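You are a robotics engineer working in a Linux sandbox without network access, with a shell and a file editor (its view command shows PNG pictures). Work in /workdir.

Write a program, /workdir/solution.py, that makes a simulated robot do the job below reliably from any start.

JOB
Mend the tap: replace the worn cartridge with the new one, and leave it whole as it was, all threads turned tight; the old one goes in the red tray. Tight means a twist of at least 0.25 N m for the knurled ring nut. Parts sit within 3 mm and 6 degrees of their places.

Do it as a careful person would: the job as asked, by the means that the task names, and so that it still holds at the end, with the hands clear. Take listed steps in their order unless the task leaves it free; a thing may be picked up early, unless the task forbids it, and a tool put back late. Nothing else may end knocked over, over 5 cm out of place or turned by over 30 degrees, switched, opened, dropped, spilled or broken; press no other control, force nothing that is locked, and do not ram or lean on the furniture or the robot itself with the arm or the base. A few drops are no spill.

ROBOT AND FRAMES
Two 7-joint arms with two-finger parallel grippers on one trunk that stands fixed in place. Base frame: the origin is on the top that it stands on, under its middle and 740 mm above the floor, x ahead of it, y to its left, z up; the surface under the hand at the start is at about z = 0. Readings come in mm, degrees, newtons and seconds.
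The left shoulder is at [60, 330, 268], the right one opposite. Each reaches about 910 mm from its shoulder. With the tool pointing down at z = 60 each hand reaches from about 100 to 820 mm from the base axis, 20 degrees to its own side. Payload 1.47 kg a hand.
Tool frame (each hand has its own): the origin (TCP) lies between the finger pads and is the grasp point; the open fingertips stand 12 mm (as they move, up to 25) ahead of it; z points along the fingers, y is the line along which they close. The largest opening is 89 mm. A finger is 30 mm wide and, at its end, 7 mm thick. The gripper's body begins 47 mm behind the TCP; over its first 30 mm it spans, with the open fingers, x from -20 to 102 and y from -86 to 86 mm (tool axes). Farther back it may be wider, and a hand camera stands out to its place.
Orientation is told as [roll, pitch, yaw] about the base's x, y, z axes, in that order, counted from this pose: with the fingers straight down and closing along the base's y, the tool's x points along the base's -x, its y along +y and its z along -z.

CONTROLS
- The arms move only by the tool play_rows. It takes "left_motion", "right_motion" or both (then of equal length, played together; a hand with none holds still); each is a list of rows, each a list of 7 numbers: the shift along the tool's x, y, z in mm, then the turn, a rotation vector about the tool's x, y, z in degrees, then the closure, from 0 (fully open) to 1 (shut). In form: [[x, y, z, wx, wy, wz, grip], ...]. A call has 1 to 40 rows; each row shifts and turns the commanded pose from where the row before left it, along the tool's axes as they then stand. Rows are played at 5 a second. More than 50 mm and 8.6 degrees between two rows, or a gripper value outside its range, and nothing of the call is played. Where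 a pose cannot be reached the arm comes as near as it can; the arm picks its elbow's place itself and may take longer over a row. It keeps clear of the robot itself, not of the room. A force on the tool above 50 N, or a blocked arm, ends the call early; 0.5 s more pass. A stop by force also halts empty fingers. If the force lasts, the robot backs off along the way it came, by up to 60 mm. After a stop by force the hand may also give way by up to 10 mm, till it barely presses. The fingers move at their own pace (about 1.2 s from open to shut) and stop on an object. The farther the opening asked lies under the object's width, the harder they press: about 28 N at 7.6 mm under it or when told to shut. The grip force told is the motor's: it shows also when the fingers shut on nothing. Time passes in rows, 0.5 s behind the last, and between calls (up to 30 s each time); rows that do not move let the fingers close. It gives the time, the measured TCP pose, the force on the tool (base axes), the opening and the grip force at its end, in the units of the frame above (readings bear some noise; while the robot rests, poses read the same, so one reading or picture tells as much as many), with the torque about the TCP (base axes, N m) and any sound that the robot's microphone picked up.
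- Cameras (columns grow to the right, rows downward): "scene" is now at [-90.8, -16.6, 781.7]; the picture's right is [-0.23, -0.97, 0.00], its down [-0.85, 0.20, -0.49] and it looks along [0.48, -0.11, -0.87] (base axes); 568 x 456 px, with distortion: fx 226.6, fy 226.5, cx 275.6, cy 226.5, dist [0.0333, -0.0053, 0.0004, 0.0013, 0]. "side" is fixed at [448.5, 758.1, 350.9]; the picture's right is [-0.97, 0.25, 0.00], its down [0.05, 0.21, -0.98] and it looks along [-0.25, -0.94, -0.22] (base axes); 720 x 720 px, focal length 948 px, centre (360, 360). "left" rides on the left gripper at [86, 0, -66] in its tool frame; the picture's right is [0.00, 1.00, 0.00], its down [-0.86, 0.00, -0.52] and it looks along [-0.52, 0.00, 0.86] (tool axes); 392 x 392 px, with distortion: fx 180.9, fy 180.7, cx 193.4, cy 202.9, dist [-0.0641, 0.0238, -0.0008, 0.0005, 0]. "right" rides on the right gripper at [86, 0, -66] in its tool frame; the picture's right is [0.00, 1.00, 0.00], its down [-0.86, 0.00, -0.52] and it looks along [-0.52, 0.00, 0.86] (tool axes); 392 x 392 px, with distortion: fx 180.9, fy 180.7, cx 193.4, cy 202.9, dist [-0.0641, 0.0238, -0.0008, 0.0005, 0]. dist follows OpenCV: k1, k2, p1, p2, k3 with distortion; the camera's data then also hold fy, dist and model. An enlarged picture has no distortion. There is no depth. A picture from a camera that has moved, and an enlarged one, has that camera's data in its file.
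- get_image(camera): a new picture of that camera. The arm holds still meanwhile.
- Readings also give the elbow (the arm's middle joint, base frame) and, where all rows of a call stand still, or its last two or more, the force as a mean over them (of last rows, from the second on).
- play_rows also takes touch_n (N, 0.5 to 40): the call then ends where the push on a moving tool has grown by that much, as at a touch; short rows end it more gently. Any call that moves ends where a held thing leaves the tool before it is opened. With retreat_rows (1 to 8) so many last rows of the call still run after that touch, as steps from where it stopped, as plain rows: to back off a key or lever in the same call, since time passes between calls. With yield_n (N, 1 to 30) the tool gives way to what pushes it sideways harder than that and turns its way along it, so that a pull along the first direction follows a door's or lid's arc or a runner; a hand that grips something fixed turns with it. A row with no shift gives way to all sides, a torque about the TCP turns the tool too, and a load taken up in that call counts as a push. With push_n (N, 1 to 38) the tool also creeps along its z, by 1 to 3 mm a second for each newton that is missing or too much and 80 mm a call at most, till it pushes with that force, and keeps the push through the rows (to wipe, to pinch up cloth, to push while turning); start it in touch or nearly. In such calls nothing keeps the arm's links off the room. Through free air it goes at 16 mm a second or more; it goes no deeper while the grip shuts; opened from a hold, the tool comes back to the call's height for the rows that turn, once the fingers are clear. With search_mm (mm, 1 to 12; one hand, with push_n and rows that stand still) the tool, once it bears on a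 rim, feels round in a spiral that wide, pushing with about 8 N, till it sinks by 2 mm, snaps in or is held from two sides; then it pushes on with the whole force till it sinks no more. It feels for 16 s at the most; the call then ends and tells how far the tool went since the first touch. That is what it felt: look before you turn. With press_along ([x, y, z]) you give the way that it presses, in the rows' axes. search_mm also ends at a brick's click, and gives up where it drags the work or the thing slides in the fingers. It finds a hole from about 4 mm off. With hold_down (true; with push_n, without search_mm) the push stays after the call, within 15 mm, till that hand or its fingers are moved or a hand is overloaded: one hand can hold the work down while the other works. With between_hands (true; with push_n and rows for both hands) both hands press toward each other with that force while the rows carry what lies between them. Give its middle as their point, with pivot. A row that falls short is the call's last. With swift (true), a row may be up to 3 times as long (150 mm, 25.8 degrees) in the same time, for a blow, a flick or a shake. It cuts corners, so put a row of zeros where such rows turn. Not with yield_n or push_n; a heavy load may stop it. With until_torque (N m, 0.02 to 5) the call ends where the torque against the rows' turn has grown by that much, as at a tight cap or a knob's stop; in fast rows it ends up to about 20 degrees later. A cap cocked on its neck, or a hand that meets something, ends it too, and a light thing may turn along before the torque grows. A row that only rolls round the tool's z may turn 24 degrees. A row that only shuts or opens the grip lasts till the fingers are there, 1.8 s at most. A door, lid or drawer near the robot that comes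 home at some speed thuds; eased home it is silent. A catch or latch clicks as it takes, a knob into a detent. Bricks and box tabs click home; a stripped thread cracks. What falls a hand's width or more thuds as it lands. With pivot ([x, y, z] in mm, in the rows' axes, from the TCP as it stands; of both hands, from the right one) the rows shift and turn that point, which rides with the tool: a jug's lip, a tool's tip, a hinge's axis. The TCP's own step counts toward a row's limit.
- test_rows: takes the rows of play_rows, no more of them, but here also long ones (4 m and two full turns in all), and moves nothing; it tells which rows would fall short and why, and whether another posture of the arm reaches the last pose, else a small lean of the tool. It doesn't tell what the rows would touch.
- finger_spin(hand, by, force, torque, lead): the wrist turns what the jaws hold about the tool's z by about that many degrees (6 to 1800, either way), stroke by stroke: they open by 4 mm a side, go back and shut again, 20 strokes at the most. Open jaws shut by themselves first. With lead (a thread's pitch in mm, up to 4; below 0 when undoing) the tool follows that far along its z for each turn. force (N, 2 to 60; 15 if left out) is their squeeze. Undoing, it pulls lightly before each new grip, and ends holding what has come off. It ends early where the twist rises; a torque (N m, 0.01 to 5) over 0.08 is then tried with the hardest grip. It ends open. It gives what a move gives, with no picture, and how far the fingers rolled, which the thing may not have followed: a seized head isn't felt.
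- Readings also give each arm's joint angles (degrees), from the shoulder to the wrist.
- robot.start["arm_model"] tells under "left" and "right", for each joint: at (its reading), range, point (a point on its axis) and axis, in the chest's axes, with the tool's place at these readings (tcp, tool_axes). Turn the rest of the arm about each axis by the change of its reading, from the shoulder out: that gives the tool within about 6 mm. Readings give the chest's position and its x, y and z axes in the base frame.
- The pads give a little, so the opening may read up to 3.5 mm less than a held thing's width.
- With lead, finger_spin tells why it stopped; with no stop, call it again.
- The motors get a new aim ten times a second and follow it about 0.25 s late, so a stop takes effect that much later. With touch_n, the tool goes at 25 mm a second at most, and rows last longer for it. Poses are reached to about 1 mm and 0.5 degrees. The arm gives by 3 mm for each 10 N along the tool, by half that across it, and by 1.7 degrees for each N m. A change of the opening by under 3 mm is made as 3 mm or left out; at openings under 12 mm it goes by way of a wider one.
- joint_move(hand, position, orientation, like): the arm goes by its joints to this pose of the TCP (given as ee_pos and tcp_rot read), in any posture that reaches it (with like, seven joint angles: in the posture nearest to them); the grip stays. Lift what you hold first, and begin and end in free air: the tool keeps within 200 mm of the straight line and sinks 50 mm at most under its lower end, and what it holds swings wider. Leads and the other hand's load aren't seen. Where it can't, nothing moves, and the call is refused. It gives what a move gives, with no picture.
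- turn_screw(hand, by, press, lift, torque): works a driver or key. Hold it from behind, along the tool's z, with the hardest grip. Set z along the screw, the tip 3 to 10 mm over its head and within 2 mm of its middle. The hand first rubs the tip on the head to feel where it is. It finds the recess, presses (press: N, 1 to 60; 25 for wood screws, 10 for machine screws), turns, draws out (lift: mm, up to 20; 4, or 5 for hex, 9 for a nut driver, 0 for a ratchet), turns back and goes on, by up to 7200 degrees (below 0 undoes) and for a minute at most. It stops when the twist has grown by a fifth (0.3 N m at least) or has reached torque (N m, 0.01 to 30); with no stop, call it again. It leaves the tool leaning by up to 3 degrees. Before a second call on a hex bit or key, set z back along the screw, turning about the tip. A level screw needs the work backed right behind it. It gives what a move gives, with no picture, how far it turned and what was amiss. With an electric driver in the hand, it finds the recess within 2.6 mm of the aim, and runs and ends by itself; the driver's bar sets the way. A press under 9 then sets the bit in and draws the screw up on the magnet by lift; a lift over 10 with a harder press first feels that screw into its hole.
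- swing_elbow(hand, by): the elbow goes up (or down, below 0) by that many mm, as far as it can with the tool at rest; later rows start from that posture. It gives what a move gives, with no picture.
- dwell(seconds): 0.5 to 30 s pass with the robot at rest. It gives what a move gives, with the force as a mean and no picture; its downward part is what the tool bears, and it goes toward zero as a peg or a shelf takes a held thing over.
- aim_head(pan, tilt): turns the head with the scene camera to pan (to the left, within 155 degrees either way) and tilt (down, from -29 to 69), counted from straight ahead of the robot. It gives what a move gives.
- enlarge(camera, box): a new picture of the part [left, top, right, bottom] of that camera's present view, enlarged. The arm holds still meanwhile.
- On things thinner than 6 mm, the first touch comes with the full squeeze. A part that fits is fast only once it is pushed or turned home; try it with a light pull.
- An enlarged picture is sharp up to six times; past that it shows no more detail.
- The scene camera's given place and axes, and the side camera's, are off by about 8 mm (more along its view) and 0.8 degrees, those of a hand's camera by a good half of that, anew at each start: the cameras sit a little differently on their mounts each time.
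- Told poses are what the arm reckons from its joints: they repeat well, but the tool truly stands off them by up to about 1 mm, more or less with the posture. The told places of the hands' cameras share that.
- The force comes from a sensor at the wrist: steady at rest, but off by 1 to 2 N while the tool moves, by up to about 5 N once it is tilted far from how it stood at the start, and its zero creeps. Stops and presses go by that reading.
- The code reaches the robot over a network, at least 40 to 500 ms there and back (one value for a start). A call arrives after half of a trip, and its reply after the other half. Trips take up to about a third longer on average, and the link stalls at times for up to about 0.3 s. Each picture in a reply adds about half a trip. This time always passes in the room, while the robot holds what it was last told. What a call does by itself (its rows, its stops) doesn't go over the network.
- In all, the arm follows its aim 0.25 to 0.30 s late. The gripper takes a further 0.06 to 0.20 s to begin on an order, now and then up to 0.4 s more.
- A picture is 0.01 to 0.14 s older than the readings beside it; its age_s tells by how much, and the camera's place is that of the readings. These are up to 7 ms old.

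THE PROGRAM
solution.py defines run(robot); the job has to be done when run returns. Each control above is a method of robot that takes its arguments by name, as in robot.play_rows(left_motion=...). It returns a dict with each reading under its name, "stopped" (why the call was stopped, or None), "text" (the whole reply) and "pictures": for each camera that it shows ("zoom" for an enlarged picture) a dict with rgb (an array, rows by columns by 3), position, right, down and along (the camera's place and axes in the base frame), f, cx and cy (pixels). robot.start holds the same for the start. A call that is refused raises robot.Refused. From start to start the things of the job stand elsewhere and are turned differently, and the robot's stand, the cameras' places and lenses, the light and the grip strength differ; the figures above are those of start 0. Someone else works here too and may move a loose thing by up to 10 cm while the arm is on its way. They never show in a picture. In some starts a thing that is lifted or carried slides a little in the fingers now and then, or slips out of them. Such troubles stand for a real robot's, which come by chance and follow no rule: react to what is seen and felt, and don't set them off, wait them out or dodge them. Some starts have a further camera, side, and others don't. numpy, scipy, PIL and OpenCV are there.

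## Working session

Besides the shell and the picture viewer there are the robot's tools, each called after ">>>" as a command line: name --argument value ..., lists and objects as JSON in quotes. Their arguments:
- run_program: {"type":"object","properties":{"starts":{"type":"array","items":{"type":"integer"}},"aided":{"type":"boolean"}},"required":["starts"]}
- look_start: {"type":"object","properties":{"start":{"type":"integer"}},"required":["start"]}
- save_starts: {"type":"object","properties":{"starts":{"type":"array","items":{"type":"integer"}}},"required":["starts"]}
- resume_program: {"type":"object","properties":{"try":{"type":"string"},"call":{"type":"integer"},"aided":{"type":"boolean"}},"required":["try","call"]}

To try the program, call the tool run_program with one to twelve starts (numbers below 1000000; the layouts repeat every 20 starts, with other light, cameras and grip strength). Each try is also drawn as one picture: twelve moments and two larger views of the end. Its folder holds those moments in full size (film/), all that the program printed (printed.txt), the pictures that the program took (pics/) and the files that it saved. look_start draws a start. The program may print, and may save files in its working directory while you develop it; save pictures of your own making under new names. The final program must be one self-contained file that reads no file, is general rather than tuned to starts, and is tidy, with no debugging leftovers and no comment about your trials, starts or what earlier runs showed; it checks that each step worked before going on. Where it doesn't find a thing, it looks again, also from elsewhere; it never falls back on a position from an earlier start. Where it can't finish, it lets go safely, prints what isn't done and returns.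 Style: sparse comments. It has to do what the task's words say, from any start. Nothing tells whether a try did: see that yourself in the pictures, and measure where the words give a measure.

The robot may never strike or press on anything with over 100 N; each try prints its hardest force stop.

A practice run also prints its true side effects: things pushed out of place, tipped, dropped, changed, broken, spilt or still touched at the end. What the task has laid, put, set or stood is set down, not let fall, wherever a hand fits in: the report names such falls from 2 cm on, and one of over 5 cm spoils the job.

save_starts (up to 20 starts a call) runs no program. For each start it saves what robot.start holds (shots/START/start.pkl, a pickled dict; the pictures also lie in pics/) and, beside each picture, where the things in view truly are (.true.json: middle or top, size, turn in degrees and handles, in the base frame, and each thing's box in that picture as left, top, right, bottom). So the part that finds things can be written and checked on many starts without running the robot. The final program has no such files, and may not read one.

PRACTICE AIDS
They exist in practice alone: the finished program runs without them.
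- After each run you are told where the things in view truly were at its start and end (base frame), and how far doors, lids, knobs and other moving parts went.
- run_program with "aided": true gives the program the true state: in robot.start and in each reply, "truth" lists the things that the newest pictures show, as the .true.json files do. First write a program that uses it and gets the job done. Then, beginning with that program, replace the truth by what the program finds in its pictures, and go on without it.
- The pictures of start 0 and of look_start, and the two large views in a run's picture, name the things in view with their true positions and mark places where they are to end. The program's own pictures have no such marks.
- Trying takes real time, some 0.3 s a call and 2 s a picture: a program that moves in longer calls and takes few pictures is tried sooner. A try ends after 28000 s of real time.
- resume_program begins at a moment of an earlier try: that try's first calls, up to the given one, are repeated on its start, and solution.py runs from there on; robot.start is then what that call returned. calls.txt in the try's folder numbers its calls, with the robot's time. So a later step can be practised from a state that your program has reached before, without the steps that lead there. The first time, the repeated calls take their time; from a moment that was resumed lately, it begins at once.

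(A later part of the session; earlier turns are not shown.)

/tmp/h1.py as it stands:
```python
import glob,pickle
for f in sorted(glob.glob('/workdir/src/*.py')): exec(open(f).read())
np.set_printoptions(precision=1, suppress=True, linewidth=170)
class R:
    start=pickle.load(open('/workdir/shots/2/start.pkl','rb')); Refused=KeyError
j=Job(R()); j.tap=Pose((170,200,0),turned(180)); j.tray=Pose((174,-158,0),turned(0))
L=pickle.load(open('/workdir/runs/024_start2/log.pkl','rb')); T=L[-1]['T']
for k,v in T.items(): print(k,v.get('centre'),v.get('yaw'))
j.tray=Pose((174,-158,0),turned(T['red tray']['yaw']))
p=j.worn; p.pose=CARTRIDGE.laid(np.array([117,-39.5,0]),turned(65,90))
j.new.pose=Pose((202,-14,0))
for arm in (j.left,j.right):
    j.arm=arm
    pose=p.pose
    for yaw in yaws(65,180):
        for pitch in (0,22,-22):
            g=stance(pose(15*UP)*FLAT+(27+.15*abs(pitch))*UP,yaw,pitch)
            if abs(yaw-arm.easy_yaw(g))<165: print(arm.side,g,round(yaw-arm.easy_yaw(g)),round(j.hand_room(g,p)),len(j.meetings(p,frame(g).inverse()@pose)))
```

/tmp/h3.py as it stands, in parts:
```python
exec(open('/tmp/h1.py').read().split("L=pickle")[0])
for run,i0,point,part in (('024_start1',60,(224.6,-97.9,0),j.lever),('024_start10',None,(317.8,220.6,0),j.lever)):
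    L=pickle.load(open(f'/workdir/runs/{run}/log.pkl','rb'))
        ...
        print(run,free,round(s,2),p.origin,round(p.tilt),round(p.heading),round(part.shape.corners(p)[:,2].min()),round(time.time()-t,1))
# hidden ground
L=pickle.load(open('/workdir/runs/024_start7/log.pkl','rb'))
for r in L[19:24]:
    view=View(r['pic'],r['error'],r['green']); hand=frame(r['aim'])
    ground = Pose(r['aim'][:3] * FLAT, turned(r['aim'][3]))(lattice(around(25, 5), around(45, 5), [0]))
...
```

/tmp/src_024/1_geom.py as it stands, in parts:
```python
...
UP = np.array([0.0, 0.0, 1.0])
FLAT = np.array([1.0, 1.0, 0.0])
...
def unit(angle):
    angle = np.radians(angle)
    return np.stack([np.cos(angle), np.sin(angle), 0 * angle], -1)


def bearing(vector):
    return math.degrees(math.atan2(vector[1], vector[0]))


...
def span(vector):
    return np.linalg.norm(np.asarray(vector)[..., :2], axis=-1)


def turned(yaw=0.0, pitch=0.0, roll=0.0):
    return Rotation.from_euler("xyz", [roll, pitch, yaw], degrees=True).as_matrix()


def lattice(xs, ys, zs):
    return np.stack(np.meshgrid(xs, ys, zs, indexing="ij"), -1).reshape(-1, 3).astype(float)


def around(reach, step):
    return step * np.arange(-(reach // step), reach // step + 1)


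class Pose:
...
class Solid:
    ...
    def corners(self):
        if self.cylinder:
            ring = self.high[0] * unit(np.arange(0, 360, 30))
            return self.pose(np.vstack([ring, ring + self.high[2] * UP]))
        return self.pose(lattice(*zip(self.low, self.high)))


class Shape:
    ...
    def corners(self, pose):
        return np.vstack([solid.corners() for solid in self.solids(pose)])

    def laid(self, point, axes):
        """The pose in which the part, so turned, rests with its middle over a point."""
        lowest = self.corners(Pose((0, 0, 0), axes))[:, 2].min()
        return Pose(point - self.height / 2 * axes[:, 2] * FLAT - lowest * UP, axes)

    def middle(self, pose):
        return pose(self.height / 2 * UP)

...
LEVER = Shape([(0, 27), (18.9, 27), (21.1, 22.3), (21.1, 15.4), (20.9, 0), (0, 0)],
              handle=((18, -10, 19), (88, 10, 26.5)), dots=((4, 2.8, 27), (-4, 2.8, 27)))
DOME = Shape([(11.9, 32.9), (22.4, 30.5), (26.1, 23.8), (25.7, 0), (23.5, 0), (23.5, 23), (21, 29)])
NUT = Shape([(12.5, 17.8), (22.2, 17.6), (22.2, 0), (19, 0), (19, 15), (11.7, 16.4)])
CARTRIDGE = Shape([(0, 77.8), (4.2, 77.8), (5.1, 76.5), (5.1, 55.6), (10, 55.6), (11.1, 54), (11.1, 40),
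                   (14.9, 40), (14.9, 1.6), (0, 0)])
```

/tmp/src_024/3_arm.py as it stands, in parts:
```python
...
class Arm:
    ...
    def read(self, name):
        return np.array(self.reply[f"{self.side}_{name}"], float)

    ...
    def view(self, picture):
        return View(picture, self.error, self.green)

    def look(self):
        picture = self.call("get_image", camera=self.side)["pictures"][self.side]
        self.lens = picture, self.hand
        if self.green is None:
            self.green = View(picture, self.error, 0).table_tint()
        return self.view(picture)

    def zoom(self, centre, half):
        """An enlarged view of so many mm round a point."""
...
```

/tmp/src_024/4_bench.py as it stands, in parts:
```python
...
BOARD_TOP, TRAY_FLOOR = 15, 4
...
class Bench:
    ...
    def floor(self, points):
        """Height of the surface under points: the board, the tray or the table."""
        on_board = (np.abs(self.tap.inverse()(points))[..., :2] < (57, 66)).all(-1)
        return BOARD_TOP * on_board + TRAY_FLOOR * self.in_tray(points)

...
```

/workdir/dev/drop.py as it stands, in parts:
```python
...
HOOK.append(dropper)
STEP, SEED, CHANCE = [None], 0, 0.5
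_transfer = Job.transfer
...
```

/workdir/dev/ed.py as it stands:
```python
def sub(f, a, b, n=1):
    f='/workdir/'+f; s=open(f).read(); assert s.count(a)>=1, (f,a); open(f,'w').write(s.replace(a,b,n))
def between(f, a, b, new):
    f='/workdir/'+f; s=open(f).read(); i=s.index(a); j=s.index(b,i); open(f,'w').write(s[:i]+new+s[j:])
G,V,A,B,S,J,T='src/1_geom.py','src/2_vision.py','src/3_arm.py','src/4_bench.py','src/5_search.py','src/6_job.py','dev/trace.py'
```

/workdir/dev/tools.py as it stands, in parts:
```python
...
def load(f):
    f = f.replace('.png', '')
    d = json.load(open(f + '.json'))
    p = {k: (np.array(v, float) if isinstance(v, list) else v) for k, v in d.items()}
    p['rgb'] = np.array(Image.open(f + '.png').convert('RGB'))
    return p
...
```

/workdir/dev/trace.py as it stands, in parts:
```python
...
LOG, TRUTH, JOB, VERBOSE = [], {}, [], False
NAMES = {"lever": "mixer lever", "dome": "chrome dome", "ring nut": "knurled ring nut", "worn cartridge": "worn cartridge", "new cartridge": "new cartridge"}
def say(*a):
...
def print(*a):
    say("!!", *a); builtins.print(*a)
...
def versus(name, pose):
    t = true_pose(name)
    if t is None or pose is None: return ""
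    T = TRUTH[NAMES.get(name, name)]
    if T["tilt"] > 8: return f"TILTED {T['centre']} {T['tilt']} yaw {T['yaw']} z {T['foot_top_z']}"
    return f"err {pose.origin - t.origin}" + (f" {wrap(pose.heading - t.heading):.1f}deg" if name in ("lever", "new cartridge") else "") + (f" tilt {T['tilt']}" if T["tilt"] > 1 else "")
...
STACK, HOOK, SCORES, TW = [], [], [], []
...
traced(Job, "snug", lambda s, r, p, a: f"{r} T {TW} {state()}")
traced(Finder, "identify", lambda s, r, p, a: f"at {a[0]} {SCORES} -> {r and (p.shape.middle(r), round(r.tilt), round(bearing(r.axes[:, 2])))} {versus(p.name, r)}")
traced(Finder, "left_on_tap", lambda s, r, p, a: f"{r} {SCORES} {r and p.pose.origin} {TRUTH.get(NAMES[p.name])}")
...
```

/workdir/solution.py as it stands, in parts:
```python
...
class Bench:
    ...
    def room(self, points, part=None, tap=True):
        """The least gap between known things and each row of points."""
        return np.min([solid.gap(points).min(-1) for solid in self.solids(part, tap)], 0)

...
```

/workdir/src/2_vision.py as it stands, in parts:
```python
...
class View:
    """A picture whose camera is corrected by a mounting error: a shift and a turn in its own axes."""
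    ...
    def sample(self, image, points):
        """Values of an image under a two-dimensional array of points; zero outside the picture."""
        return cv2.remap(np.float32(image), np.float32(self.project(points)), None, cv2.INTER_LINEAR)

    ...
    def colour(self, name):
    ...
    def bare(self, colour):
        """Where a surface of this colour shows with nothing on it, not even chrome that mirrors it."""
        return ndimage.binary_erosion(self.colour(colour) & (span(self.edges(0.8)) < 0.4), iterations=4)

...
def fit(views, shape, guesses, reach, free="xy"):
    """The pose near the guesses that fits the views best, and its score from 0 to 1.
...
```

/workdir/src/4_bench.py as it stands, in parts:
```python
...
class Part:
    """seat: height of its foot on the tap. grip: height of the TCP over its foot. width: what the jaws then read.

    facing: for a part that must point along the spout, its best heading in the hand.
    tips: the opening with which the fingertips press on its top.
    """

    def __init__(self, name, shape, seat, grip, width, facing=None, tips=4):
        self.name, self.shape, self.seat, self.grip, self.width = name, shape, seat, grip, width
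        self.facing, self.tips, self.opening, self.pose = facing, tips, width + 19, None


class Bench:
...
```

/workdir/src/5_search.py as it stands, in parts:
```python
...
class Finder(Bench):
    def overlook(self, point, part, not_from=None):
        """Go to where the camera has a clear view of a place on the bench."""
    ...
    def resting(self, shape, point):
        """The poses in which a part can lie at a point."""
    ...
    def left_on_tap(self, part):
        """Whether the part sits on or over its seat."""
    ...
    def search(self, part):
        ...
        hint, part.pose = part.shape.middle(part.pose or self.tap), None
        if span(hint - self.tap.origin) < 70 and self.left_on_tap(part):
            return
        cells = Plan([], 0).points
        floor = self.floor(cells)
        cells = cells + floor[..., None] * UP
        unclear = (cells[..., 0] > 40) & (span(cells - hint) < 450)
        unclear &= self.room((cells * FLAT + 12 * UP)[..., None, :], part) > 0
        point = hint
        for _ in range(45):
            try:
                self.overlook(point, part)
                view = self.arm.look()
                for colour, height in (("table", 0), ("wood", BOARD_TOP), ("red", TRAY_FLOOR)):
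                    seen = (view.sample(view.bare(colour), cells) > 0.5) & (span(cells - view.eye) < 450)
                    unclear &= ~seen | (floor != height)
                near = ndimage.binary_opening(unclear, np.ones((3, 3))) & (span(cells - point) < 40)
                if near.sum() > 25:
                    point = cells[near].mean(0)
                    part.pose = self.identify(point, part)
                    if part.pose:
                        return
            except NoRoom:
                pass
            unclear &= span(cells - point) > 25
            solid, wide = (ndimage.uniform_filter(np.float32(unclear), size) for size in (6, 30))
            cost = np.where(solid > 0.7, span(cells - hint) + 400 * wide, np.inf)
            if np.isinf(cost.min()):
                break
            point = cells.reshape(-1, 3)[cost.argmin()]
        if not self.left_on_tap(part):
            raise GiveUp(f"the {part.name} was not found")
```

```bash
cd /workdir; python3 - <<'E'
exec(open('/workdir/dev/ed.py').read())
between(S,"    def resting","    def left_on_tap",'''    def resting(self, shape, point):
        """The poses in which a part can lie near a point."""
        floors = set(self.floor(point + 30 * unit(np.arange(0, 360, 45))))
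        if shape.handle:
            ways = [(-25 * unit(heading), turned(heading, 7 if roll % 180 else 0, roll))
                    for heading in range(0, 360, 10) for roll in (0, 60, 90, 120, 180, 240, 270, 300)]
        else:
            lying = [turned(heading, tilt) for heading in range(0, 360, 15) for tilt in (85, 90)]
            ways = [(0, axes) for axes in (turned(), turned(0, 180), *lying)]
        return [shape.laid(point * FLAT + shift + floor * UP, axes) for floor in floors for shift, axes in ways]

    def identify(self, point, part):
        """The part's best pose near a point, seen from two sides, and its score; 0 if another part lies there."""
        def match(shape, free="xyc"):
            return fit(views, shape, self.resting(shape, point), (30, 30, 0), free)

        views = [self.arm.zoom(point + 15 * UP, 85)]
        self.overlook(point, part, not_from=views[0].eye)
        views.append(self.arm.zoom(point + 15 * UP, 85))
        pose, score = match(part.shape)
        leaning, leaning_score = match(part.shape, "xyzabc")
        if leaning_score > max(0.52, score + 0.07) and -5 < part.shape.corners(leaning)[:, 2].min() < 30:
            pose, score = leaning, leaning_score
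        body = pose(lattice(around(10, 5), around(10, 5), range(4, 40, 4)))[None]
        blue = np.mean([view.sample(view.colour("blue"), body) for view in views]) > 0.15
        if score < part.likeness or (part.shape is CARTRIDGE and blue != (part is self.new)):
            return pose, 0
        return pose, score * all(match(shape)[1] < score for shape in {LEVER, DOME, NUT} - {part.shape})

''')
E
grep -n "identify" runs/02[0-4]*/log.txt | grep -v "lever at" | grep -v "None" | sed 's/.*identify//' | cut -c1-170 | head -50
```

```text
 new cartridge at [185.  132.9   0. ] [0.2, 0.18, 0.24, 0.69, 0.69] -> worn cartridge (array([191.3, 124.7,  38.9]), 0, 0) err [-35.  256.4  -4. ] 
 new cartridge at [320. -30.   0.] [0.36, 0.29, 0.31, 0.17, 0.17] -> lever (array([354.6,  -6.3,  13.5]), 180, 90) err [  62.3 -205.1   27. ] 29.4deg 
 new cartridge at [389.3 174.1   0. ] [0.37, 0.4, 0.88, 0.26, 0.26] -> ring nut (array([391.2, 172.7,   8.9]), 0, 0) err [ 0.2 -0.3  0. ] 
 new cartridge at [641.8 558.6   0. ] [0.25, 0.23, 0.24, 0.34, 0.34] -> worn cartridge (array([640.6, 559.7,  38.9]), 180, 10) err [414.2 691.3  73.8] 
 ring nut at [245.3 -67.1   0. ] [0.44, 0.46, 0.81, 0.32] -> ring nut (array([246.5, -71.7,   8.9]), 180, 0) TILTED [247.0, -72.0, 9.0] 180 yaw 5.0 z [0.0, 18.0] 
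 ring nut at [ 238.9 -119.5    0. ] [0.42, 0.47, 0.81, 0.37] -> ring nut (array([ 239.9, -124.9,    8.9]), 180, -8) TILTED [240.0, -125.0, 99.0] 180 yaw 12.0 z [90.0, 108
 ring nut at [ 231.1 -124.     0. ] [0.43, 0.48, 0.82, 0.36] -> ring nut (array([ 232.4, -129.1,    8.9]), 180, -7) TILTED [233.0, -129.0, 9.0] 180 yaw 12.0 z [0.0, 18.0]
 ring nut at [ 231.5 -123.6    0. ] [0.42, 0.48, 0.81, 0.35] -> ring nut (array([ 232.4, -129.1,    8.9]), 180, -7) TILTED [233.0, -129.0, 9.0] 180 yaw 12.0 z [0.0, 18.0]
 ring nut at [ 231.2 -124.     0. ] [0.39, 0.47, 0.79, 0.35] -> ring nut (array([ 232.3, -129.1,    8.9]), 180, 0) TILTED [233.0, -129.0, 9.0] 180 yaw 12.0 z [0.0, 18.0] 
 new cartridge at [330.4 155.9   0. ] [0.2, 0.19, 0.26, 0.71, 0.71] -> worn cartridge (array([339.8, 149.9,  38.9]), 0, 0) err [289.3 292.9  -4. ] 
 new cartridge at [263.3  88.2   0. ] [0.26, 0.24, 0.35, 0.16, 0.16] -> ring nut (array([233.1,  99.1,  22.2]), 90, 178) err [ 51.  124.8  22.2] 
 new cartridge at [168.   71.5   0. ] [0.37, 0.29, 0.32, 0.17, 0.17] -> lever (array([134.7,  93. ,  13.5]), 180, -90) err [-155.9   70.2   27. ] -98.1deg 
 new cartridge at [191.1 -23.4   0. ] [0.35, 0.42, 0.92, 0.23, 0.23] -> ring nut (array([190.8, -26. ,   8.9]), 0, 0) err [-0.2  0.   0. ] 
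 new cartridge at [155.8 174.5  15. ] [0.27, 0.34, 0.25, 0.27, 0.27] -> dome (array([149.6, 186.9,  31.4]), 180, 0) err [-140.4  -63.1   47.9] 
 new cartridge at [169.5  70.7   0. ] [0.36, 0.3, 0.36, 0.16, 0.16] -> lever (array([135.3,  93.4,  13.5]), 180, -90) err [-155.3   70.6   27. ] -98.4deg 
 new cartridge at [293.2  29.7   0. ] [0.64, 0.25, 0.31, 0.33, 0.33] -> lever (array([289.6,  22.9,  13.5]), 0, 0) err [-1.   0.1  0. ] -1.0deg 
 new cartridge at [188.6 -23.8   0. ] [0.36, 0.42, 0.91, 0.24, 0.24] -> ring nut (array([190.6, -26.1,   8.9]), 0, 0) err [-0.4 -0.1  0. ] 
 new cartridge at [170.5  72.8   0. ] [0.36, 0.31, 0.35, 0.16, 0.16] -> lever (array([133.1,  92.5,  13.5]), 180, -90) err [-157.6   69.7   27. ] -97.6deg 
 new cartridge at [190.4 -23.1   0. ] [0.37, 0.43, 0.92, 0.25, 0.25] -> ring nut (array([190.4, -26.2,   8.9]), 0, 0) err [-0.6 -0.2  0. ] 
 new cartridge at [289.8 270.9   0. ] [0.23, 0.67, 0.4, 0.26, 0.26] -> dome (array([289.5, 250.3,  16.4]), 0, 0) err [-0.5  0.3  0. ] 
 new cartridge at [155.8 174.5  15. ] [0.28, 0.35, 0.26, 0.26, 0.26] -> dome (array([150.6, 186.8,  31.4]), 180, 2) err [-139.4  -63.2   47.9] 
 new cartridge at [169.5  70.7   0. ] [0.37, 0.3, 0.36, 0.17, 0.17] -> lever (array([134.6,  93.5,  13.5]), 180, -91) err [-156.1   70.7   27. ] -98.6deg 
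 new cartridge at [293.8  31.7   0. ] [0.62, 0.24, 0.31, 0.31, 0.31] -> lever (array([289.9,  22.8,  13.5]), 0, 0) err [-0.8  0.   0. ] -1.0deg 
 new cartridge at [189.5 -23.4   0. ] [0.36, 0.42, 0.91, 0.25, 0.25] -> ring nut (array([190.7, -26.1,   8.9]), 0, 0) err [-0.3 -0.1  0. ] 
 new cartridge at [491.8 660.5   0. ] [0.22, 0.21, 0.26, 0.3, 0.3] -> worn cartridge (array([488.4, 660.6,  38.9]), 180, 14) err [437.9 803.6  73.8] 
 new cartridge at [169.2  71.5   0. ] [0.35, 0.3, 0.37, 0.16] -> ring nut (array([139.2,  85.6,  22.2]), 90, -92) err [-51.5 120.5  22.2] 
 new cartridge at [190.5 -23.2   0. ] [0.36, 0.43, 0.91, 0.24] -> ring nut (array([190.7, -25.9,   8.9]), 0, 0) err [-0.3  0.1  0. ] 
 new cartridge at [289.4 266.7   0. ] [0.23, 0.67, 0.38, 0.24] -> dome (array([289.4, 250.2,  16.4]), 0, 0) err [-0.6  0.2  0. ] 
 new cartridge at [156.3 175.5  15. ] [0.23, 0.34, 0.3, 0.22] -> dome (array([146.5, 195.7,  31.4]), 0, 0) err [-143.5  -54.3   15. ] 
 new cartridge at [169.5  72.4   0. ] [0.35, 0.31, 0.35, 0.16] -> ring nut (array([139.3,  85.6,  22.2]), 90, -92) err [-51.5 120.5  22.2] 
 new cartridge at [190.  -23.4   0. ] [0.36, 0.42, 0.91, 0.25] -> ring nut (array([190.6, -25.9,   8.9]), 0, 0) err [-0.4  0.1  0. ] 
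 ring nut at [508.9 -31.1   0. ] [0.35, 0.44, 0.88, 0.32] -> ring nut (array([513.7, -37.9,   8.9]), 0, 0) err [ 1.7 -0.9  0. ] 
 new cartridge at [ 333.4 -248.8    0. ] [0.62, 0.37, 0.47, 0.48] -> (array([ 354.4, -244.1,   14.9]), 90, 28) TILTED [354.0, -244.0, 14.0] 90 yaw 118.0 z [-8.0, 36.0] 
 new cartridge at [404.1 375.4   0. ] [0.74, 0.18, 0.22, 0.16] -> (array([415.3, 378.1,  38.9]), 0, 0) err [-0.3 -0.3  0. ] 75.2deg 
 dome at [497.5 384.2   0. ] [0.68, 0.34, 0.49] -> (array([498.6, 383.6,  16.4]), 180, -15) TILTED [499.0, 384.0, 17.0] 180 yaw -162.0 z [0.0, 33.0] 
 new cartridge at [ 315.9 -212.9    0. ] [0.71, 0.23, 0.25, 0.23] -> (array([ 319. , -222.7,   38.9]), 0, 0) err [ 0.8 -1.   0. ] 58.1deg 
 dome at [ 427.7 -109.1    0. ] [0.73, 0.37, 0.53] -> (array([ 411.7, -112.9,   16.4]), 180, 10) err [ 241.7 -212.9 -141.1] 
 dome at [ 430.9 -108.9    0. ] [0.74, 0.37, 0.52] -> (array([ 411.9, -112.8,   16.4]), 180, 15) err [ 241.9 -212.8 -141.1] 
 dome at [ 430.8 -111.7    0. ] [0.72, 0.39, 0.54] -> (array([ 411.9, -112.9,   16.4]), 180, 9) err [ 241.9 -212.9 -141.1] 
 ring nut at [245.2 -30.2   0. ] [0.81, 0.49, 0.46] -> (array([234.5, -22.5,   8.9]), 180, 5) err [  64.5 -122.5  -90.2] 
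 ring nut at [211.9 -47.8   0. ] [0.92, 0.36, 0.44] -> (array([215.6, -50.4,   8.9]), 0, 0) err [  45.6 -150.4 -108. ] 
 new cartridge at [423.1 329.    0. ] [0.59, 0.4, 0.44, 0.51] -> (array([445.2, 337. ,  14.9]), 90, 30) TILTED [446.0, 337.0, 14.0] 90 yaw 120.0 z [-8.0, 36.0] 
 new cartridge at [379.  180.3   0. ] [0.69, 0.2, 0.17, 0.24] -> (array([390.8, 175.6,  38.9]), 0, 0) err [-0.3  0.1  0. ] 92.8deg 
 dome at [295.8 347.1   0. ] [0.7, 0.32, 0.53] -> (array([305. , 344.6,  16.4]), 180, -12) TILTED [305.0, 345.0, 17.0] 180 yaw -126.0 z [0.0, 33.0] 
 dome at [384.7 -95.5   0. ] [0.68, 0.28, 0.46] -> (array([ 391.7, -100.1,   16.4]), 0, 0) err [-0.3 -0.1  0. ] 
 ring nut at [402.4 343.4   0. ] [0.89, 0.37, 0.47] -> (array([418.3, 316.8,   8.9]), 0, 0) err [ 0.3 -0.2  0. ] 
 new cartridge at [445.7 -27.5   0. ] [0.6, 0.4, 0.43, 0.51] -> (array([466.9, -36.3,  14.9]), 90, -14) TILTED [467.0, -34.0, 14.0] 90 yaw 76.0 z [-8.0, 36.0] 
 dome at [ 399.7 -196.8    0. ] [0.7, 0.33, 0.52] -> (array([ 403.8, -201.9,   16.4]), 180, 22) err [ 182.8 -351.9 -142.1] 
 dome at [357.1 -69.1   0. ] [0.69, 0.26, 0.38] -> (array([364.3, -76. ,  16.4]), 0, 0) err [ 0.3 -1.   0. ] 
 ring nut at [ 434.9 -147.8    0. ] [0.81, 0.44, 0.48] -> (array([ 418.2, -148.2,    8.9]), 180, 0) err [ 197.2 -299.2 -154.2] 
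```

```bash
cd /workdir; python3 - <<'E'
exec(open('/workdir/dev/ed.py').read())
between(S,"    def identify","    def left_on_tap",'''    def identify(self, point, part):
        """The part's best pose near a point, judged from two sides, and its score."""
        views = [self.arm.zoom(point + 15 * UP, 85)]
        self.overlook(point, part, not_from=views[0].eye)
        views.append(self.arm.zoom(point + 15 * UP, 85))
        guesses = self.resting(part.shape, point)
        pose, score = fit(views, part.shape, guesses, (30, 30, 0), "xyc")
        leaning, leaning_score = fit(views, part.shape, guesses, (30, 30, 0), "xyzabc")
        if leaning_score > score + 0.07 and -5 < part.shape.corners(leaning)[:, 2].min() < 30:
            pose, score = leaning, leaning_score
        body = pose(lattice(around(10, 5), around(10, 5), range(4, 40, 4)))[None]
        blue = np.mean([view.sample(view.colour("blue"), body) for view in views]) > 0.15
        return pose, score * (blue == (part is self.new))

''')
between(S,"        point = hint\n","            unclear &= span(cells - point) > 25",'''        point, best = hint, (None, part.likeness - 0.08)
        for _ in range(45):
            with contextlib.suppress(NoRoom):
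                self.overlook(point, part)
                view = self.arm.look()
                for colour, height in (("table", 0), ("wood", BOARD_TOP), ("red", TRAY_FLOOR)):
                    seen = (view.sample(view.bare(colour), cells) > 0.5) & (span(cells - view.eye) < 450)
                    unclear &= ~seen | (floor != height)
                near = ndimage.binary_opening(unclear, np.ones((3, 3))) & (span(cells - point) < 40)
                if near.sum() > 25:
                    point = cells[near].mean(0)
                    best = max(best, self.identify(point, part), key=lambda item: item[1])
''')
sub(S,"            if np.isinf(cost.min()):","            if best[1] > part.likeness or np.isinf(cost.min()):")
sub(S,'''        if not self.left_on_tap(part):
            raise GiveUp''','''        part.pose = best[0]
        if not part.pose and not self.left_on_tap(part):
            raise GiveUp''')
sub(B,'''        self.facing, self.tips, self.opening, self.pose = facing, tips, width + 19, None
''','''        self.facing, self.tips, self.opening, self.pose = facing, tips, width + 19, None
        self.likeness = 0.48 if shape is CARTRIDGE else 0.6
''')
sub(B,'''    tips: the opening with which the fingertips press on its top.
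''','''    tips: the opening with which the fingertips press on its top.
    likeness: the score from which a fit is sure to be this part.
''')
sub(T,'''f"at {a[0]} {SCORES} -> {r and (p.shape.middle(r), round(r.tilt), round(bearing(r.axes[:, 2])))} {versus(p.name, r)}")''','''f"at {a[0]} {SCORES} -> {r[1]:.2f} " + (f"{(p.shape.middle(r[0]), round(r[0].tilt), round(bearing(r[0].axes[:, 2])))} {versus(p.name, r[0])}" if r[1] > 0.42 else ""))''')
E
sed -n '/def search/,$p' src/5_search.py
```

```text
    def search(self, part):
        """Look for a part wherever the bench has not yet been seen bare, nearest to its last place first."""
        hint, part.pose = part.shape.middle(part.pose or self.tap), None
        if span(hint - self.tap.origin) < 70 and self.left_on_tap(part):
            return
        cells = Plan([], 0).points
        floor = self.floor(cells)
        cells = cells + floor[..., None] * UP
        unclear = (cells[..., 0] > 40) & (span(cells - hint) < 450)
        unclear &= self.room((cells * FLAT + 12 * UP)[..., None, :], part) > 0
        point, best = hint, (None, part.likeness - 0.08)
        for _ in range(45):
            with contextlib.suppress(NoRoom):
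                self.overlook(point, part)
                view = self.arm.look()
                for colour, height in (("table", 0), ("wood", BOARD_TOP), ("red", TRAY_FLOOR)):
                    seen = (view.sample(view.bare(colour), cells) > 0.5) & (span(cells - view.eye) < 450)
                    unclear &= ~seen | (floor != height)
                near = ndimage.binary_opening(unclear, np.ones((3, 3))) & (span(cells - point) < 40)
                if near.sum() > 25:
                    point = cells[near].mean(0)
                    best = max(best, self.identify(point, part), key=lambda item: item[1])
            unclear &= span(cells - point) > 25
            solid, wide = (ndimage.uniform_filter(np.float32(unclear), size) for size in (6, 30))
            cost = np.where(solid > 0.7, span(cells - hint) + 400 * wide, np.inf)
            if best[1] > part.likeness or np.isinf(cost.min()):
                break
            point = cells.reshape(-1, 3)[cost.argmin()]
        part.pose = best[0]
        if not part.pose and not self.left_on_tap(part):
            raise GiveUp(f"the {part.name} was not found")
```

```bash
cd /workdir; python3 - <<'E'
exec(open('/workdir/dev/ed.py').read())
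sub(S,"return pose, score * (blue == (part is self.new))","return pose, score * (part.shape is not CARTRIDGE or blue == (part is self.new))")
E
cat > /tmp/h7.py <<'E'
exec(open('/tmp/h1.py').read().split("L=pickle")[0])
import re,sys,os
NAMES = {"lever": "mixer lever", "dome": "chrome dome", "ring nut": "knurled ring nut", "worn cartridge": "worn cartridge", "new cartridge": "new cartridge"}
for run in sorted(glob.glob('/workdir/runs/02[1-4]_*'))[int(sys.argv[1])::2]:
    if not os.path.exists(run+'/log.pkl'): continue
    L=pickle.load(open(run+'/log.pkl','rb'))
    pts=[(m[0],np.array(m[1].split(),float)) for m in re.findall(r'identify (.*?) at \[(.*?)\]',open(run+'/log.txt').read())]
    idx=[i for i,r in enumerate(L) if r['tag'].endswith('identify')]
    pairs=[]; k=0
    while k+1<len(idx):
        if idx[k+1]==idx[k]+1: pairs.append(idx[k]); k+=2
        else: k+=1
    if len(pairs)!=len(pts): print(run,'mismatch',len(pairs),len(pts)); continue
    for i,(name,point) in zip(pairs,pts):
        views=[View(r['pic'],r['error'],r['green']) for r in L[i:i+2]]
        j.tap=Pose(L[i]['tap'][0],turned(L[i]['tap'][1])); j.tray=Pose((900,900,0))
        for part in (j.dome,j.nut,j.worn):
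            ts=[L[i+1]['T'].get(n) for n in ([NAMES[part.name]]+(['new cartridge'] if part is j.worn else []))]
            t=min([t for t in ts if t],key=lambda t:span(np.array(t['centre'])-point))
            R=[fit(views,part.shape,j.resting(part.shape,point),(30,30,0),free) for free in ('xyc','xyzabc')]
            print(run[-11:].strip('/'),i,part.name.split()[0],round(span(np.array(t['centre'])-point)),*[f"{s:.2f} {part.shape.corners(p)[:,2].min():.0f} {span(part.shape.middle(p)-t['centre']):.0f}" for p,s in R],flush=True)
E
(python3 /tmp/h7.py 0 > /tmp/o0 2>&1 & python3 /tmp/h7.py 1 > /tmp/o1 2>&1; wait); cat /tmp/o0 /tmp/o1 > /tmp/o2; python3 - <<'E'
import numpy as np
R=[l.split() for l in open('/tmp/o2') if len(l.split())==10]
for n in ('dome','ring','worn'):
    T=[];F=[]
    for r in R:
        if r[2]!=n: continue
        d,s,lo,e,s2,lo2,e2=map(float,r[3:]); 
        if s2>s+.07 and -5<lo2<30: s,e=s2,e2; r=r+['L']
        (T if e<8 else F).append((s,r[0],r[1],d,r[-1]=='L'))
    print(n,len(T),'true low',sorted(T)[:4]); print('   ',len(F),'false high',sorted(F)[::-1][:7])
E
```

```text
dome 0 true low []
    2 false high [(0.47, '021_start12', '15', 385.0, False), (0.45, '021_start1', '15', 248.0, False)]
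ring 0 true low []
    0 false high []
worn 0 true low []
    0 false high []
```

```bash
cd /workdir; cat /tmp/o2 | tail; 
```

```text
021_start12 15 dome 385 0.47 0 394 0.52 -12 392
Traceback (most recent call last):
  File "/tmp/h7.py", line 19, in <module>
    t=min([t for t in ts if t],key=lambda t:span(np.array(t['centre'])-point))
ValueError: min() iterable argument is empty
021_start1 15 dome 248 0.45 0 260 0.52 -21 259
Traceback (most recent call last):
  File "/tmp/h7.py", line 19, in <module>
    t=min([t for t in ts if t],key=lambda t:span(np.array(t['centre'])-point))
ValueError: min() iterable argument is empty
```

```bash
cd /workdir; sed -i "s/t=min(\[t for t in ts if t\],/t=min([t for t in ts if t]+[{'centre':[999,999,0]}],/" /tmp/h7.py; (python3 /tmp/h7.py 0 > /tmp/o0 2>&1 & python3 /tmp/h7.py 1 > /tmp/o1 2>&1; wait); cat /tmp/o0 /tmp/o1 > /tmp/o2; cat > /tmp/h8.py <<'E'
import numpy as np
R=[l.split() for l in open('/tmp/o2') if len(l.split())==10]
for n in ('dome','ring','worn'):
    T=[];F=[]
    for r in R:
        if r[2]!=n: continue
        d,s,lo,e,s2,lo2,e2=map(float,r[3:]); 
        if s2>s+.07 and -5<lo2<30: s,e=s2,e2; r=r+['L']
        (T if e<8 else F).append((s,r[0],r[1],d,r[-1]=='L'))
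    print(n,len(T),'true low',sorted(T)[:4]); print('   ',len(F),'false high',sorted(F)[::-1][:12])
E
python3 /tmp/h8.py
```

```text
dome 7 true low [(0.68, '022_start0', '25', 2.0, False), (0.68, '023_start0', '49', 9.0, False), (0.69, '023_start1', '49', 9.0, False), (0.7, '023_start0', '43', 9.0, False)]
    83 false high [(0.74, '022_start12', '34', 334.0, False), (0.73, '022_start12', '31', 332.0, False), (0.72, '022_start12', '37', 336.0, False), (0.7, '023_start1', '42', 390.0, False), (0.5, '023_start10', '16', 80.0, True), (0.49, '023_start1', '53', 102.0, False), (0.48, '021_start1', '36', 82.0, True), (0.47, '023_start0', '53', 444.0, False), (0.47, '021_start12', '15', 385.0, False), (0.47, '021_start1', '45', 256.0, False), (0.46, '024_start0', '44', 272.0, False), (0.46, '022_start12', '41', 150.0, False)]
ring 5 true low [(0.87, '024_start11', '19', 19.0, False), (0.89, '023_start0', '53', 31.0, False), (0.93, '023_start1', '59', 4.0, False), (0.93, '024_start0', '38', 4.0, False)]
    85 false high [(0.92, '022_start12', '47', 154.0, False), (0.81, '023_start1', '53', 367.0, False), (0.81, '022_start12', '41', 150.0, False), (0.73, '023_start1', '49', 258.0, True), (0.73, '023_start0', '49', 159.0, True), (0.73, '023_start0', '23', 159.0, True), (0.73, '023_start0', '20', 159.0, True), (0.71, '024_start1', '15', 162.0, True), (0.7, '023_start0', '17', 174.0, True), (0.68, '022_start12', '19', 399.0, True), (0.63, '023_start10', '16', 80.0, True), (0.62, '023_start8', '16', 80.0, True)]
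worn 23 true low [(0.49, '024_start2', '25', 13.0, False), (0.52, '024_start2', '28', 2.0, False), (0.52, '024_start2', '31', 2.0, False), (0.52, '024_start2', '34', 2.0, False)]
    67 false high [(0.44, '024_start7', '16', 179.0, True), (0.44, '023_start0', '23', 65.0, True), (0.44, '023_start0', '20', 65.0, True), (0.43, '023_start1', '42', 275.0, True), (0.42, '023_start1', '53', 218.0, True), (0.39, '024_start0', '44', 141.0, True), (0.39, '023_start1', '59', 130.0, True), (0.39, '022_start12', '19', 258.0, True), (0.38, '022_start12', '47', 154.0, True), (0.36, '022_start12', '37', 158.0, True), (0.34, '023_start0', '17', 69.0, False), (0.33, '024_start0', '68', 570.0, False)]
```

```bash
cd /workdir; python3 - <<'E'
exec(open('/workdir/dev/ed.py').read())
sub(B,"        self.likeness = 0.48 if shape is CARTRIDGE else 0.6\n","        self.likeness = {CARTRIDGE: 0.48, NUT: 0.76}.get(shape, 0.6)\n")
sub(S,"(None, part.likeness - 0.08)","(None, 0.85 * part.likeness)")
sub(S,"        return pose, score * (part.shape is not CARTRIDGE or blue == (part is self.new))",
"""        other = self.room(part.shape.middle(pose)[None], part) < 0
        return pose, 0 if other or (part.shape is CARTRIDGE and blue != (part is self.new)) else score""")
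E
sed -n '/def resting/,/def left_on_tap/p' src/5_search.py; sed -n '/def park(/,/def find_tray/p;/def awkward_grips/,/def placing/p;/def retrieve/,/def recover/p' src/6_job.py; ./mk dev/trace.py; wc -l solution.py
```

```text
    def resting(self, shape, point):
        """The poses in which a part can lie near a point."""
        floors = set(self.floor(point + 30 * unit(np.arange(0, 360, 45))))
        if shape.handle:
            ways = [(-25 * unit(heading), turned(heading, 7 if roll % 180 else 0, roll))
                    for heading in range(0, 360, 10) for roll in (0, 60, 90, 120, 180, 240, 270, 300)]
        else:
            lying = [turned(heading, tilt) for heading in range(0, 360, 15) for tilt in (85, 90)]
            ways = [(0, axes) for axes in (turned(), turned(0, 180), *lying)]
        return [shape.laid(point * FLAT + shift + floor * UP, axes) for floor in floors for shift, axes in ways]

    def identify(self, point, part):
        """The part's best pose near a point, judged from two sides, and its score."""
        views = [self.arm.zoom(point + 15 * UP, 85)]
        self.overlook(point, part, not_from=views[0].eye)
        views.append(self.arm.zoom(point + 15 * UP, 85))
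        guesses = self.resting(part.shape, point)
        pose, score = fit(views, part.shape, guesses, (30, 30, 0), "xyc")
        leaning, leaning_score = fit(views, part.shape, guesses, (30, 30, 0), "xyzabc")
        if leaning_score > score + 0.07 and -5 < part.shape.corners(leaning)[:, 2].min() < 30:
            pose, score = leaning, leaning_score
        body = pose(lattice(around(10, 5), around(10, 5), range(4, 40, 4)))[None]
        blue = np.mean([view.sample(view.colour("blue"), body) for view in views]) > 0.15
        other = self.room(part.shape.middle(pose)[None], part) < 0
        return pose, 0 if other or (part.shape is CARTRIDGE and blue != (part is self.new)) else score

    def left_on_tap(self, part):
    def awkward_grips(self, part):
        """Stances that take a part which has fallen over or stands in a tight place, each with a cost."""
        pose, axis, half = part.pose, part.pose.axes[:, 2], part.shape.height / 2
        standing, lying = pose.tilt < 45, 45 <= pose.tilt < 135
        if part is self.lever:
            points, choices = pose([(x, 0, 23) for x in (62, 75, 45, 0)[:3 + standing]]), yaws(pose.heading, 180)
        else:
            points = pose(np.outer([part.grip] if standing else [min(15, half), half], UP))
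            choices = yaws(bearing(axis), 180 if lying else 15)
        points[:, 2] = np.maximum(points[:, 2] + 8 * (not standing), self.floor(points) + FINGERTIPS + 2)
        goals = [(stance(point + 0.15 * abs(pitch) * UP, yaw, pitch), 10 * rank + abs(pitch))
                 for rank, point in enumerate(points) for yaw in choices for pitch in (0, 22, -22)]
        return [(goal, cost + 100 * (lying and not self.meetings(part, frame(goal).inverse() @ pose)))
                for goal, cost in goals]

    def placing(self, foot, yaw):
    def park(self, part):
        arm, spots = self.arm, self.spots(part)
        for _ in range(5):
            goals = [self.placing(spot, yaw) for spot in spots[:60] for yaw in arm.easy_yaw(spot) + around(150, 30)]
            goal = self.approach([(goal, self.parking_cost(part, goal)) for goal in goals], 90, part)
            ground = Pose(goal[:3] * FLAT, turned(goal[3]))(lattice(around(25, 5), around(45, 5), [0]))
            view = arm.look()
            rays = np.linspace(view.eye, ground, 60)
            ground = ground[np.min([solid.gap(rays) for solid in part.shape.solids(arm.hand @ arm.hold)], (0, 1)) > 3]
            bare = view.colour("table") | (span(view.edges(2.5)) < 0.2)
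            if view.sample(bare, ground[None]).mean() > 0.85:
                self.set_down(part, goal)
                return self.confirm(part, 10)
            spots = spots[span(spots - goal[:3]) > 60]
        raise NoRoom("there is no free place for it")

    def find_tray(self):
    def retrieve(self, part):
        """Pick up a part that is not handy; if it lies flat on its side or its top, turn it upright."""
        try:
            self.grasp(part, self.awkward_grips)
        except NoRoom:
            self.use(self.right)
            self.grasp(part, self.awkward_grips)
        if self.arm.width < 4:
            raise Mishap("the hand missed it")
        self.arm.move(raised(self.arm.aim, 40), step=7)
        if min(abs(part.pose.tilt - 90), 180 - part.pose.tilt) < 12 and self.meetings(part, self.arm.hold):
            self.hand_over(part)

    def recover(self, part):
1375 solution.py
```

```bash
cd /workdir; python3 - <<'E'
s=open('/tmp/h3.py').read()
s=s[:s.index("for run,i0")]+s[s.index("# hidden"):]
s=s.replace("r['green']); hand","L[21]['green']); hand")
exec(s)
E
sed -i 's/STEP, SEED, CHANCE = \[None\], 0, 0.5/STEP, SEED, CHANCE = [None], 1, 0.4/' dev/drop.py; ./mk dev/trace.py dev/drop.py
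```

```text
209 44 100.0
209 44 100.0
209 44 100.0
209 44 100.0
209 44 100.0
```

>>> run_program --starts '[7,10,2,3,4,5,13,14]' --aided true

```text
start 7: the program ran to its end; ended at 853 s after 565 calls; force stops 0; side effects: none; picture: runs/025_start7/film.png
truly, at the start (base frame, mm): new cartridge middle [267.0, 181.0, 39.0], turned -100.0 degrees; chrome dome middle [170.0, 150.0, 122.0], turned -90.0 degrees; mixer lever middle [136.0, 150.0, 158.0], turned -90.0 degrees; scrap top [52.0, -175.0, 4.0], turned -61.0 degrees; leaflet middle [504.0, 131.0, 133.0], turned -88.0 degrees
truly, at the end (base frame, mm): new cartridge middle [169.0, 150.0, 121.0], turned -91.0 degrees; chrome dome middle [170.0, 150.0, 122.0], turned -31.0 degrees; mixer lever middle [137.0, 151.0, 158.0], turned -92.0 degrees; worn cartridge middle [49.0, -143.0, 43.0], turned -90.0 degrees; scrap top [52.0, -175.0, 4.0], turned -61.0 degrees; red tray middle [52.0, -175.0, 13.0], turned -61.0 degrees
dome: the held thing left the tool
lever: the held thing left the tool

start 10: the program ran to its end; ended at 771 s after 463 calls; force stops 0; side effects: none; picture: runs/025_start10/film.png
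truly, at the start (base frame, mm): new cartridge middle [319.0, 210.0, 39.0], turned 103.0 degrees; chrome dome middle [220.0, 200.0, 122.0], turned -90.0 degrees; mixer lever middle [186.0, 200.0, 158.0], turned -90.0 degrees; scrap top [165.0, -12.0, 4.0], turned -103.0 degrees; leaflet middle [512.0, 223.0, 133.0], turned -85.0 degrees; contact glue tube middle [540.0, 710.0, 75.0], turned -99.0 degrees; red tray middle [165.0, -12.0, 13.0], turned -103.0 degrees
truly, at the end (base frame, mm): 
dome: stopped in row 7 (left hand): the held thing left the tool; the commanded pose is now the measured one
dome: stopped in row 1 (right hand): the held thing left the tool; the commanded pose is now the measured one
ring nut: the held thing left the tool
ring nut: the hand met something
ring nut: the hand met something
ring nut: the hand met something
ring nut: the hand met something
ring nut: the hand met something
ring nut: the hand met something
ring nut: the hand met something
Stopped: the ring nut could not be handled. Not done: unscrew the ring nut, put the worn cartridge in the tray, fit the new cartridge, tighten the ring nut, snap the dome on, snap the lever on.

start 2: the program ran to its end; ended at 1707 s after 1061 calls; force stops 0; side effects: none; picture: runs/025_start2/film.png
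truly, at the start (base frame, mm): new cartridge middle [202.0, -14.0, 39.0], turned 87.0 degrees; chrome dome middle [170.0, 200.0, 122.0], turned -90.0 degrees; mixer lever middle [136.0, 200.0, 158.0], turned -90.0 degrees; scrap top [173.0, -155.0, 4.0], turned -76.0 degrees; leaflet middle [413.0, 230.0, 133.0], turned -89.0 degrees
truly, at the end (base frame, mm): new cartridge middle [202.0, -14.0, 39.0], turned 87.0 degrees; chrome dome middle [170.0, 200.0, 122.0], turned -90.0 degrees; mixer lever middle [327.0, -44.0, 17.0], turned 151.0 degrees; worn cartridge middle [168.0, 200.0, 121.0], turned -90.0 degrees; scrap top [173.0, -155.0, 4.0], turned -76.0 degrees; leaflet middle [417.0, 230.0, 133.0], turned -87.0 degrees; red tray middle [173.0, -155.0, 13.0], turned -76.0 degrees
lever: the held thing left the tool
lever: the hand has no room
lever: stopped in row 6 (left hand): the arm was blocked (upper arm on something outside); the commanded pose is now the measured one
lever: the hand has no room
lever: the hand has no room
lever: the hand has no room
lever: the hand has no room
lever: the hand has no room
Stopped: the lever could not be handled. Not done: take the lever off, take the dome off, unscrew the ring nut, put the worn cartridge in the tray, fit the new cartridge, tighten the ring nut, snap the dome on, snap the lever on.

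start 3: the program ran to its end; ended at 960 s after 506 calls; force stops 0; side effects: none; picture: runs/025_start3/film.png
truly, at the start (base frame, mm): new cartridge middle [249.0, 61.0, 39.0], turned -167.0 degrees; chrome dome middle [170.0, 150.0, 122.0], turned -90.0 degrees; mixer lever middle [136.0, 150.0, 158.0], turned -90.0 degrees; scrap top [257.0, -53.0, 4.0], turned -102.0 degrees; red tray middle [257.0, -53.0, 13.0], turned -102.0 degrees; leaflet middle [445.0, 312.0, 133.0], turned -70.0 degrees
truly, at the end (base frame, mm): new cartridge middle [169.0, 150.0, 121.0], turned -90.0 degrees; chrome dome middle [170.0, 150.0, 122.0], turned -81.0 degrees; mixer lever middle [137.0, 150.0, 158.0], turned -91.0 degrees; worn cartridge middle [255.0, -53.0, 43.0], turned -64.0 degrees; scrap top [257.0, -53.0, 4.0], turned -102.0 degrees; red tray middle [257.0, -53.0, 13.0], turned -102.0 degrees
ring nut: the held thing left the tool
dome: the held thing left the tool
dome: stopped in row 5 (left hand): the held thing left the tool; the commanded pose is now the measured one

start 4: the program ran to its end; ended at 1333 s after 816 calls; force stops 0; side effects: none; picture: runs/025_start4/film.png
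truly, at the start (base frame, mm): new cartridge middle [249.0, 113.0, 39.0], turned 60.0 degrees; chrome dome middle [320.0, 50.0, 122.0], turned -90.0 degrees; mixer lever middle [286.0, 50.0, 158.0], turned -90.0 degrees; worn cartridge middle [318.0, 50.0, 121.0], turned -90.0 degrees; scrap top [386.0, -154.0, 4.0], turned -135.0 degrees; red tray middle [386.0, -154.0, 13.0], turned -135.0 degrees; leaflet middle [631.0, 95.0, 133.0], turned -100.0 degrees
truly, at the end (base frame, mm): new cartridge middle [318.0, 50.0, 121.0], turned -91.0 degrees; chrome dome middle [320.0, 50.0, 122.0], turned -59.0 degrees; mixer lever middle [286.0, 50.0, 158.0], turned -90.0 degrees; worn cartridge middle [386.0, -156.0, 43.0], turned -101.0 degrees; scrap top [386.0, -154.0, 4.0], turned -135.0 degrees; red tray middle [386.0, -154.0, 13.0], turned -135.0 degrees; leaflet middle [631.0, 95.0, 133.0], turned -100.0 degrees
ring nut: the held thing left the tool
ring nut: it is not where it was
new cartridge: the held thing left the tool
ring nut: the held thing left the tool
dome: it is not where it was

start 5: the program ran to its end; ended at 1337 s after 916 calls; force stops 0; side effects: none; picture: runs/025_start5/film.png
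truly, at the start (base frame, mm): new cartridge middle [218.0, 40.0, 39.0], turned -81.0 degrees; chrome dome middle [170.0, 150.0, 122.0], turned -90.0 degrees; mixer lever middle [136.0, 150.0, 158.0], turned -90.0 degrees; scrap top [188.0, -78.0, 4.0], turned -126.0 degrees; leaflet middle [435.0, 241.0, 133.0], turned -76.0 degrees; red tray middle [188.0, -78.0, 13.0], turned -126.0 degrees; contact glue tube middle [490.0, 660.0, 75.0], turned -99.0 degrees
truly, at the end (base frame, mm): new cartridge middle [169.0, 150.0, 121.0], turned -91.0 degrees; chrome dome middle [170.0, 150.0, 122.0], turned -165.0 degrees; mixer lever middle [137.0, 150.0, 158.0], turned -91.0 degrees; worn cartridge middle [183.0, -80.0, 43.0], turned -98.0 degrees; scrap top [179.0, -75.0, 4.0], turned -120.0 degrees; red tray middle [179.0, -75.0, 13.0], turned -120.0 degrees
lever: the held thing left the tool
ring nut: the held thing left the tool
dome: the held thing left the tool
dome: it is not held as it should be
lever: the held thing left the tool

start 13: the program ran to its end; ended at 1770 s after 771 calls; force stops 0; side effects: none; picture: runs/025_start13/film.png
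truly, at the start (base frame, mm): new cartridge middle [346.0, -12.0, 39.0], turned -111.0 degrees; chrome dome middle [270.0, 100.0, 122.0], turned -90.0 degrees; mixer lever middle [236.0, 100.0, 158.0], turned -90.0 degrees; scrap top [188.0, -111.0, 4.0], turned -136.0 degrees; leaflet middle [495.0, 218.0, 133.0], turned -86.0 degrees; red tray middle [188.0, -111.0, 13.0], turned -136.0 degrees
truly, at the end (base frame, mm): new cartridge middle [346.0, -12.0, 39.0], turned -111.0 degrees; knurled ring nut middle [270.0, 100.0, 117.0], turned -90.0 degrees; chrome dome middle [270.0, 100.0, 122.0], turned -90.0 degrees; mixer lever middle [282.0, 299.0, 17.0], turned 17.0 degrees; worn cartridge middle [269.0, 100.0, 121.0], turned -90.0 degrees; scrap top [188.0, -111.0, 4.0], turned -136.0 degrees; leaflet middle [495.0, 218.0, 133.0], turned -86.0 degrees; red tray middle [188.0, -111.0, 13.0], turned -136.0 degrees
lever: the held thing left the tool
lever: the hand has no room
Stopped: the lever was not found. Not done: take the lever off, take the dome off, unscrew the ring nut, put the worn cartridge in the tray, fit the new cartridge, tighten the ring nut, snap the dome on, snap the lever on.

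start 14: the program ran to its end; ended at 1808 s after 1285 calls; force stops 0; side effects: none; picture: runs/025_start14/film.png
truly, at the start (base frame, mm): new cartridge middle [231.0, 4.0, 39.0], turned 93.0 degrees; chrome dome middle [220.0, 150.0, 122.0], turned -90.0 degrees; mixer lever middle [186.0, 150.0, 158.0], turned -90.0 degrees; worn cartridge middle [218.0, 150.0, 121.0], turned -90.0 degrees; scrap top [129.0, -37.0, 4.0], turned -2.0 degrees; leaflet middle [487.0, 345.0, 133.0], turned -111.0 degrees; red tray middle [129.0, -37.0, 13.0], turned -2.0 degrees
truly, at the end (base frame, mm): new cartridge middle [308.0, 282.0, 14.0], turned -40.0 degrees; chrome dome middle [220.0, 150.0, 122.0], turned -71.0 degrees; mixer lever middle [187.0, 150.0, 158.0], turned -89.0 degrees; worn cartridge middle [125.0, -42.0, 43.0], turned -65.0 degrees; scrap top [129.0, -37.0, 4.0], turned -2.0 degrees; red tray middle [129.0, -37.0, 13.0], turned -2.0 degrees
ring nut: the held thing left the tool
ring nut: stopped in row 6 (left hand): the held thing left the tool; the commanded pose is now the measured one
new cartridge: the held thing left the tool
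new cartridge: it is not where it was
new cartridge: stopped in row 6 (left hand): the held thing left the tool; the commanded pose is now the measured one
ring nut: the held thing left the tool
ring nut: stopped in row 7 (left hand): the held thing left the tool; the commanded pose is now the measured one
```

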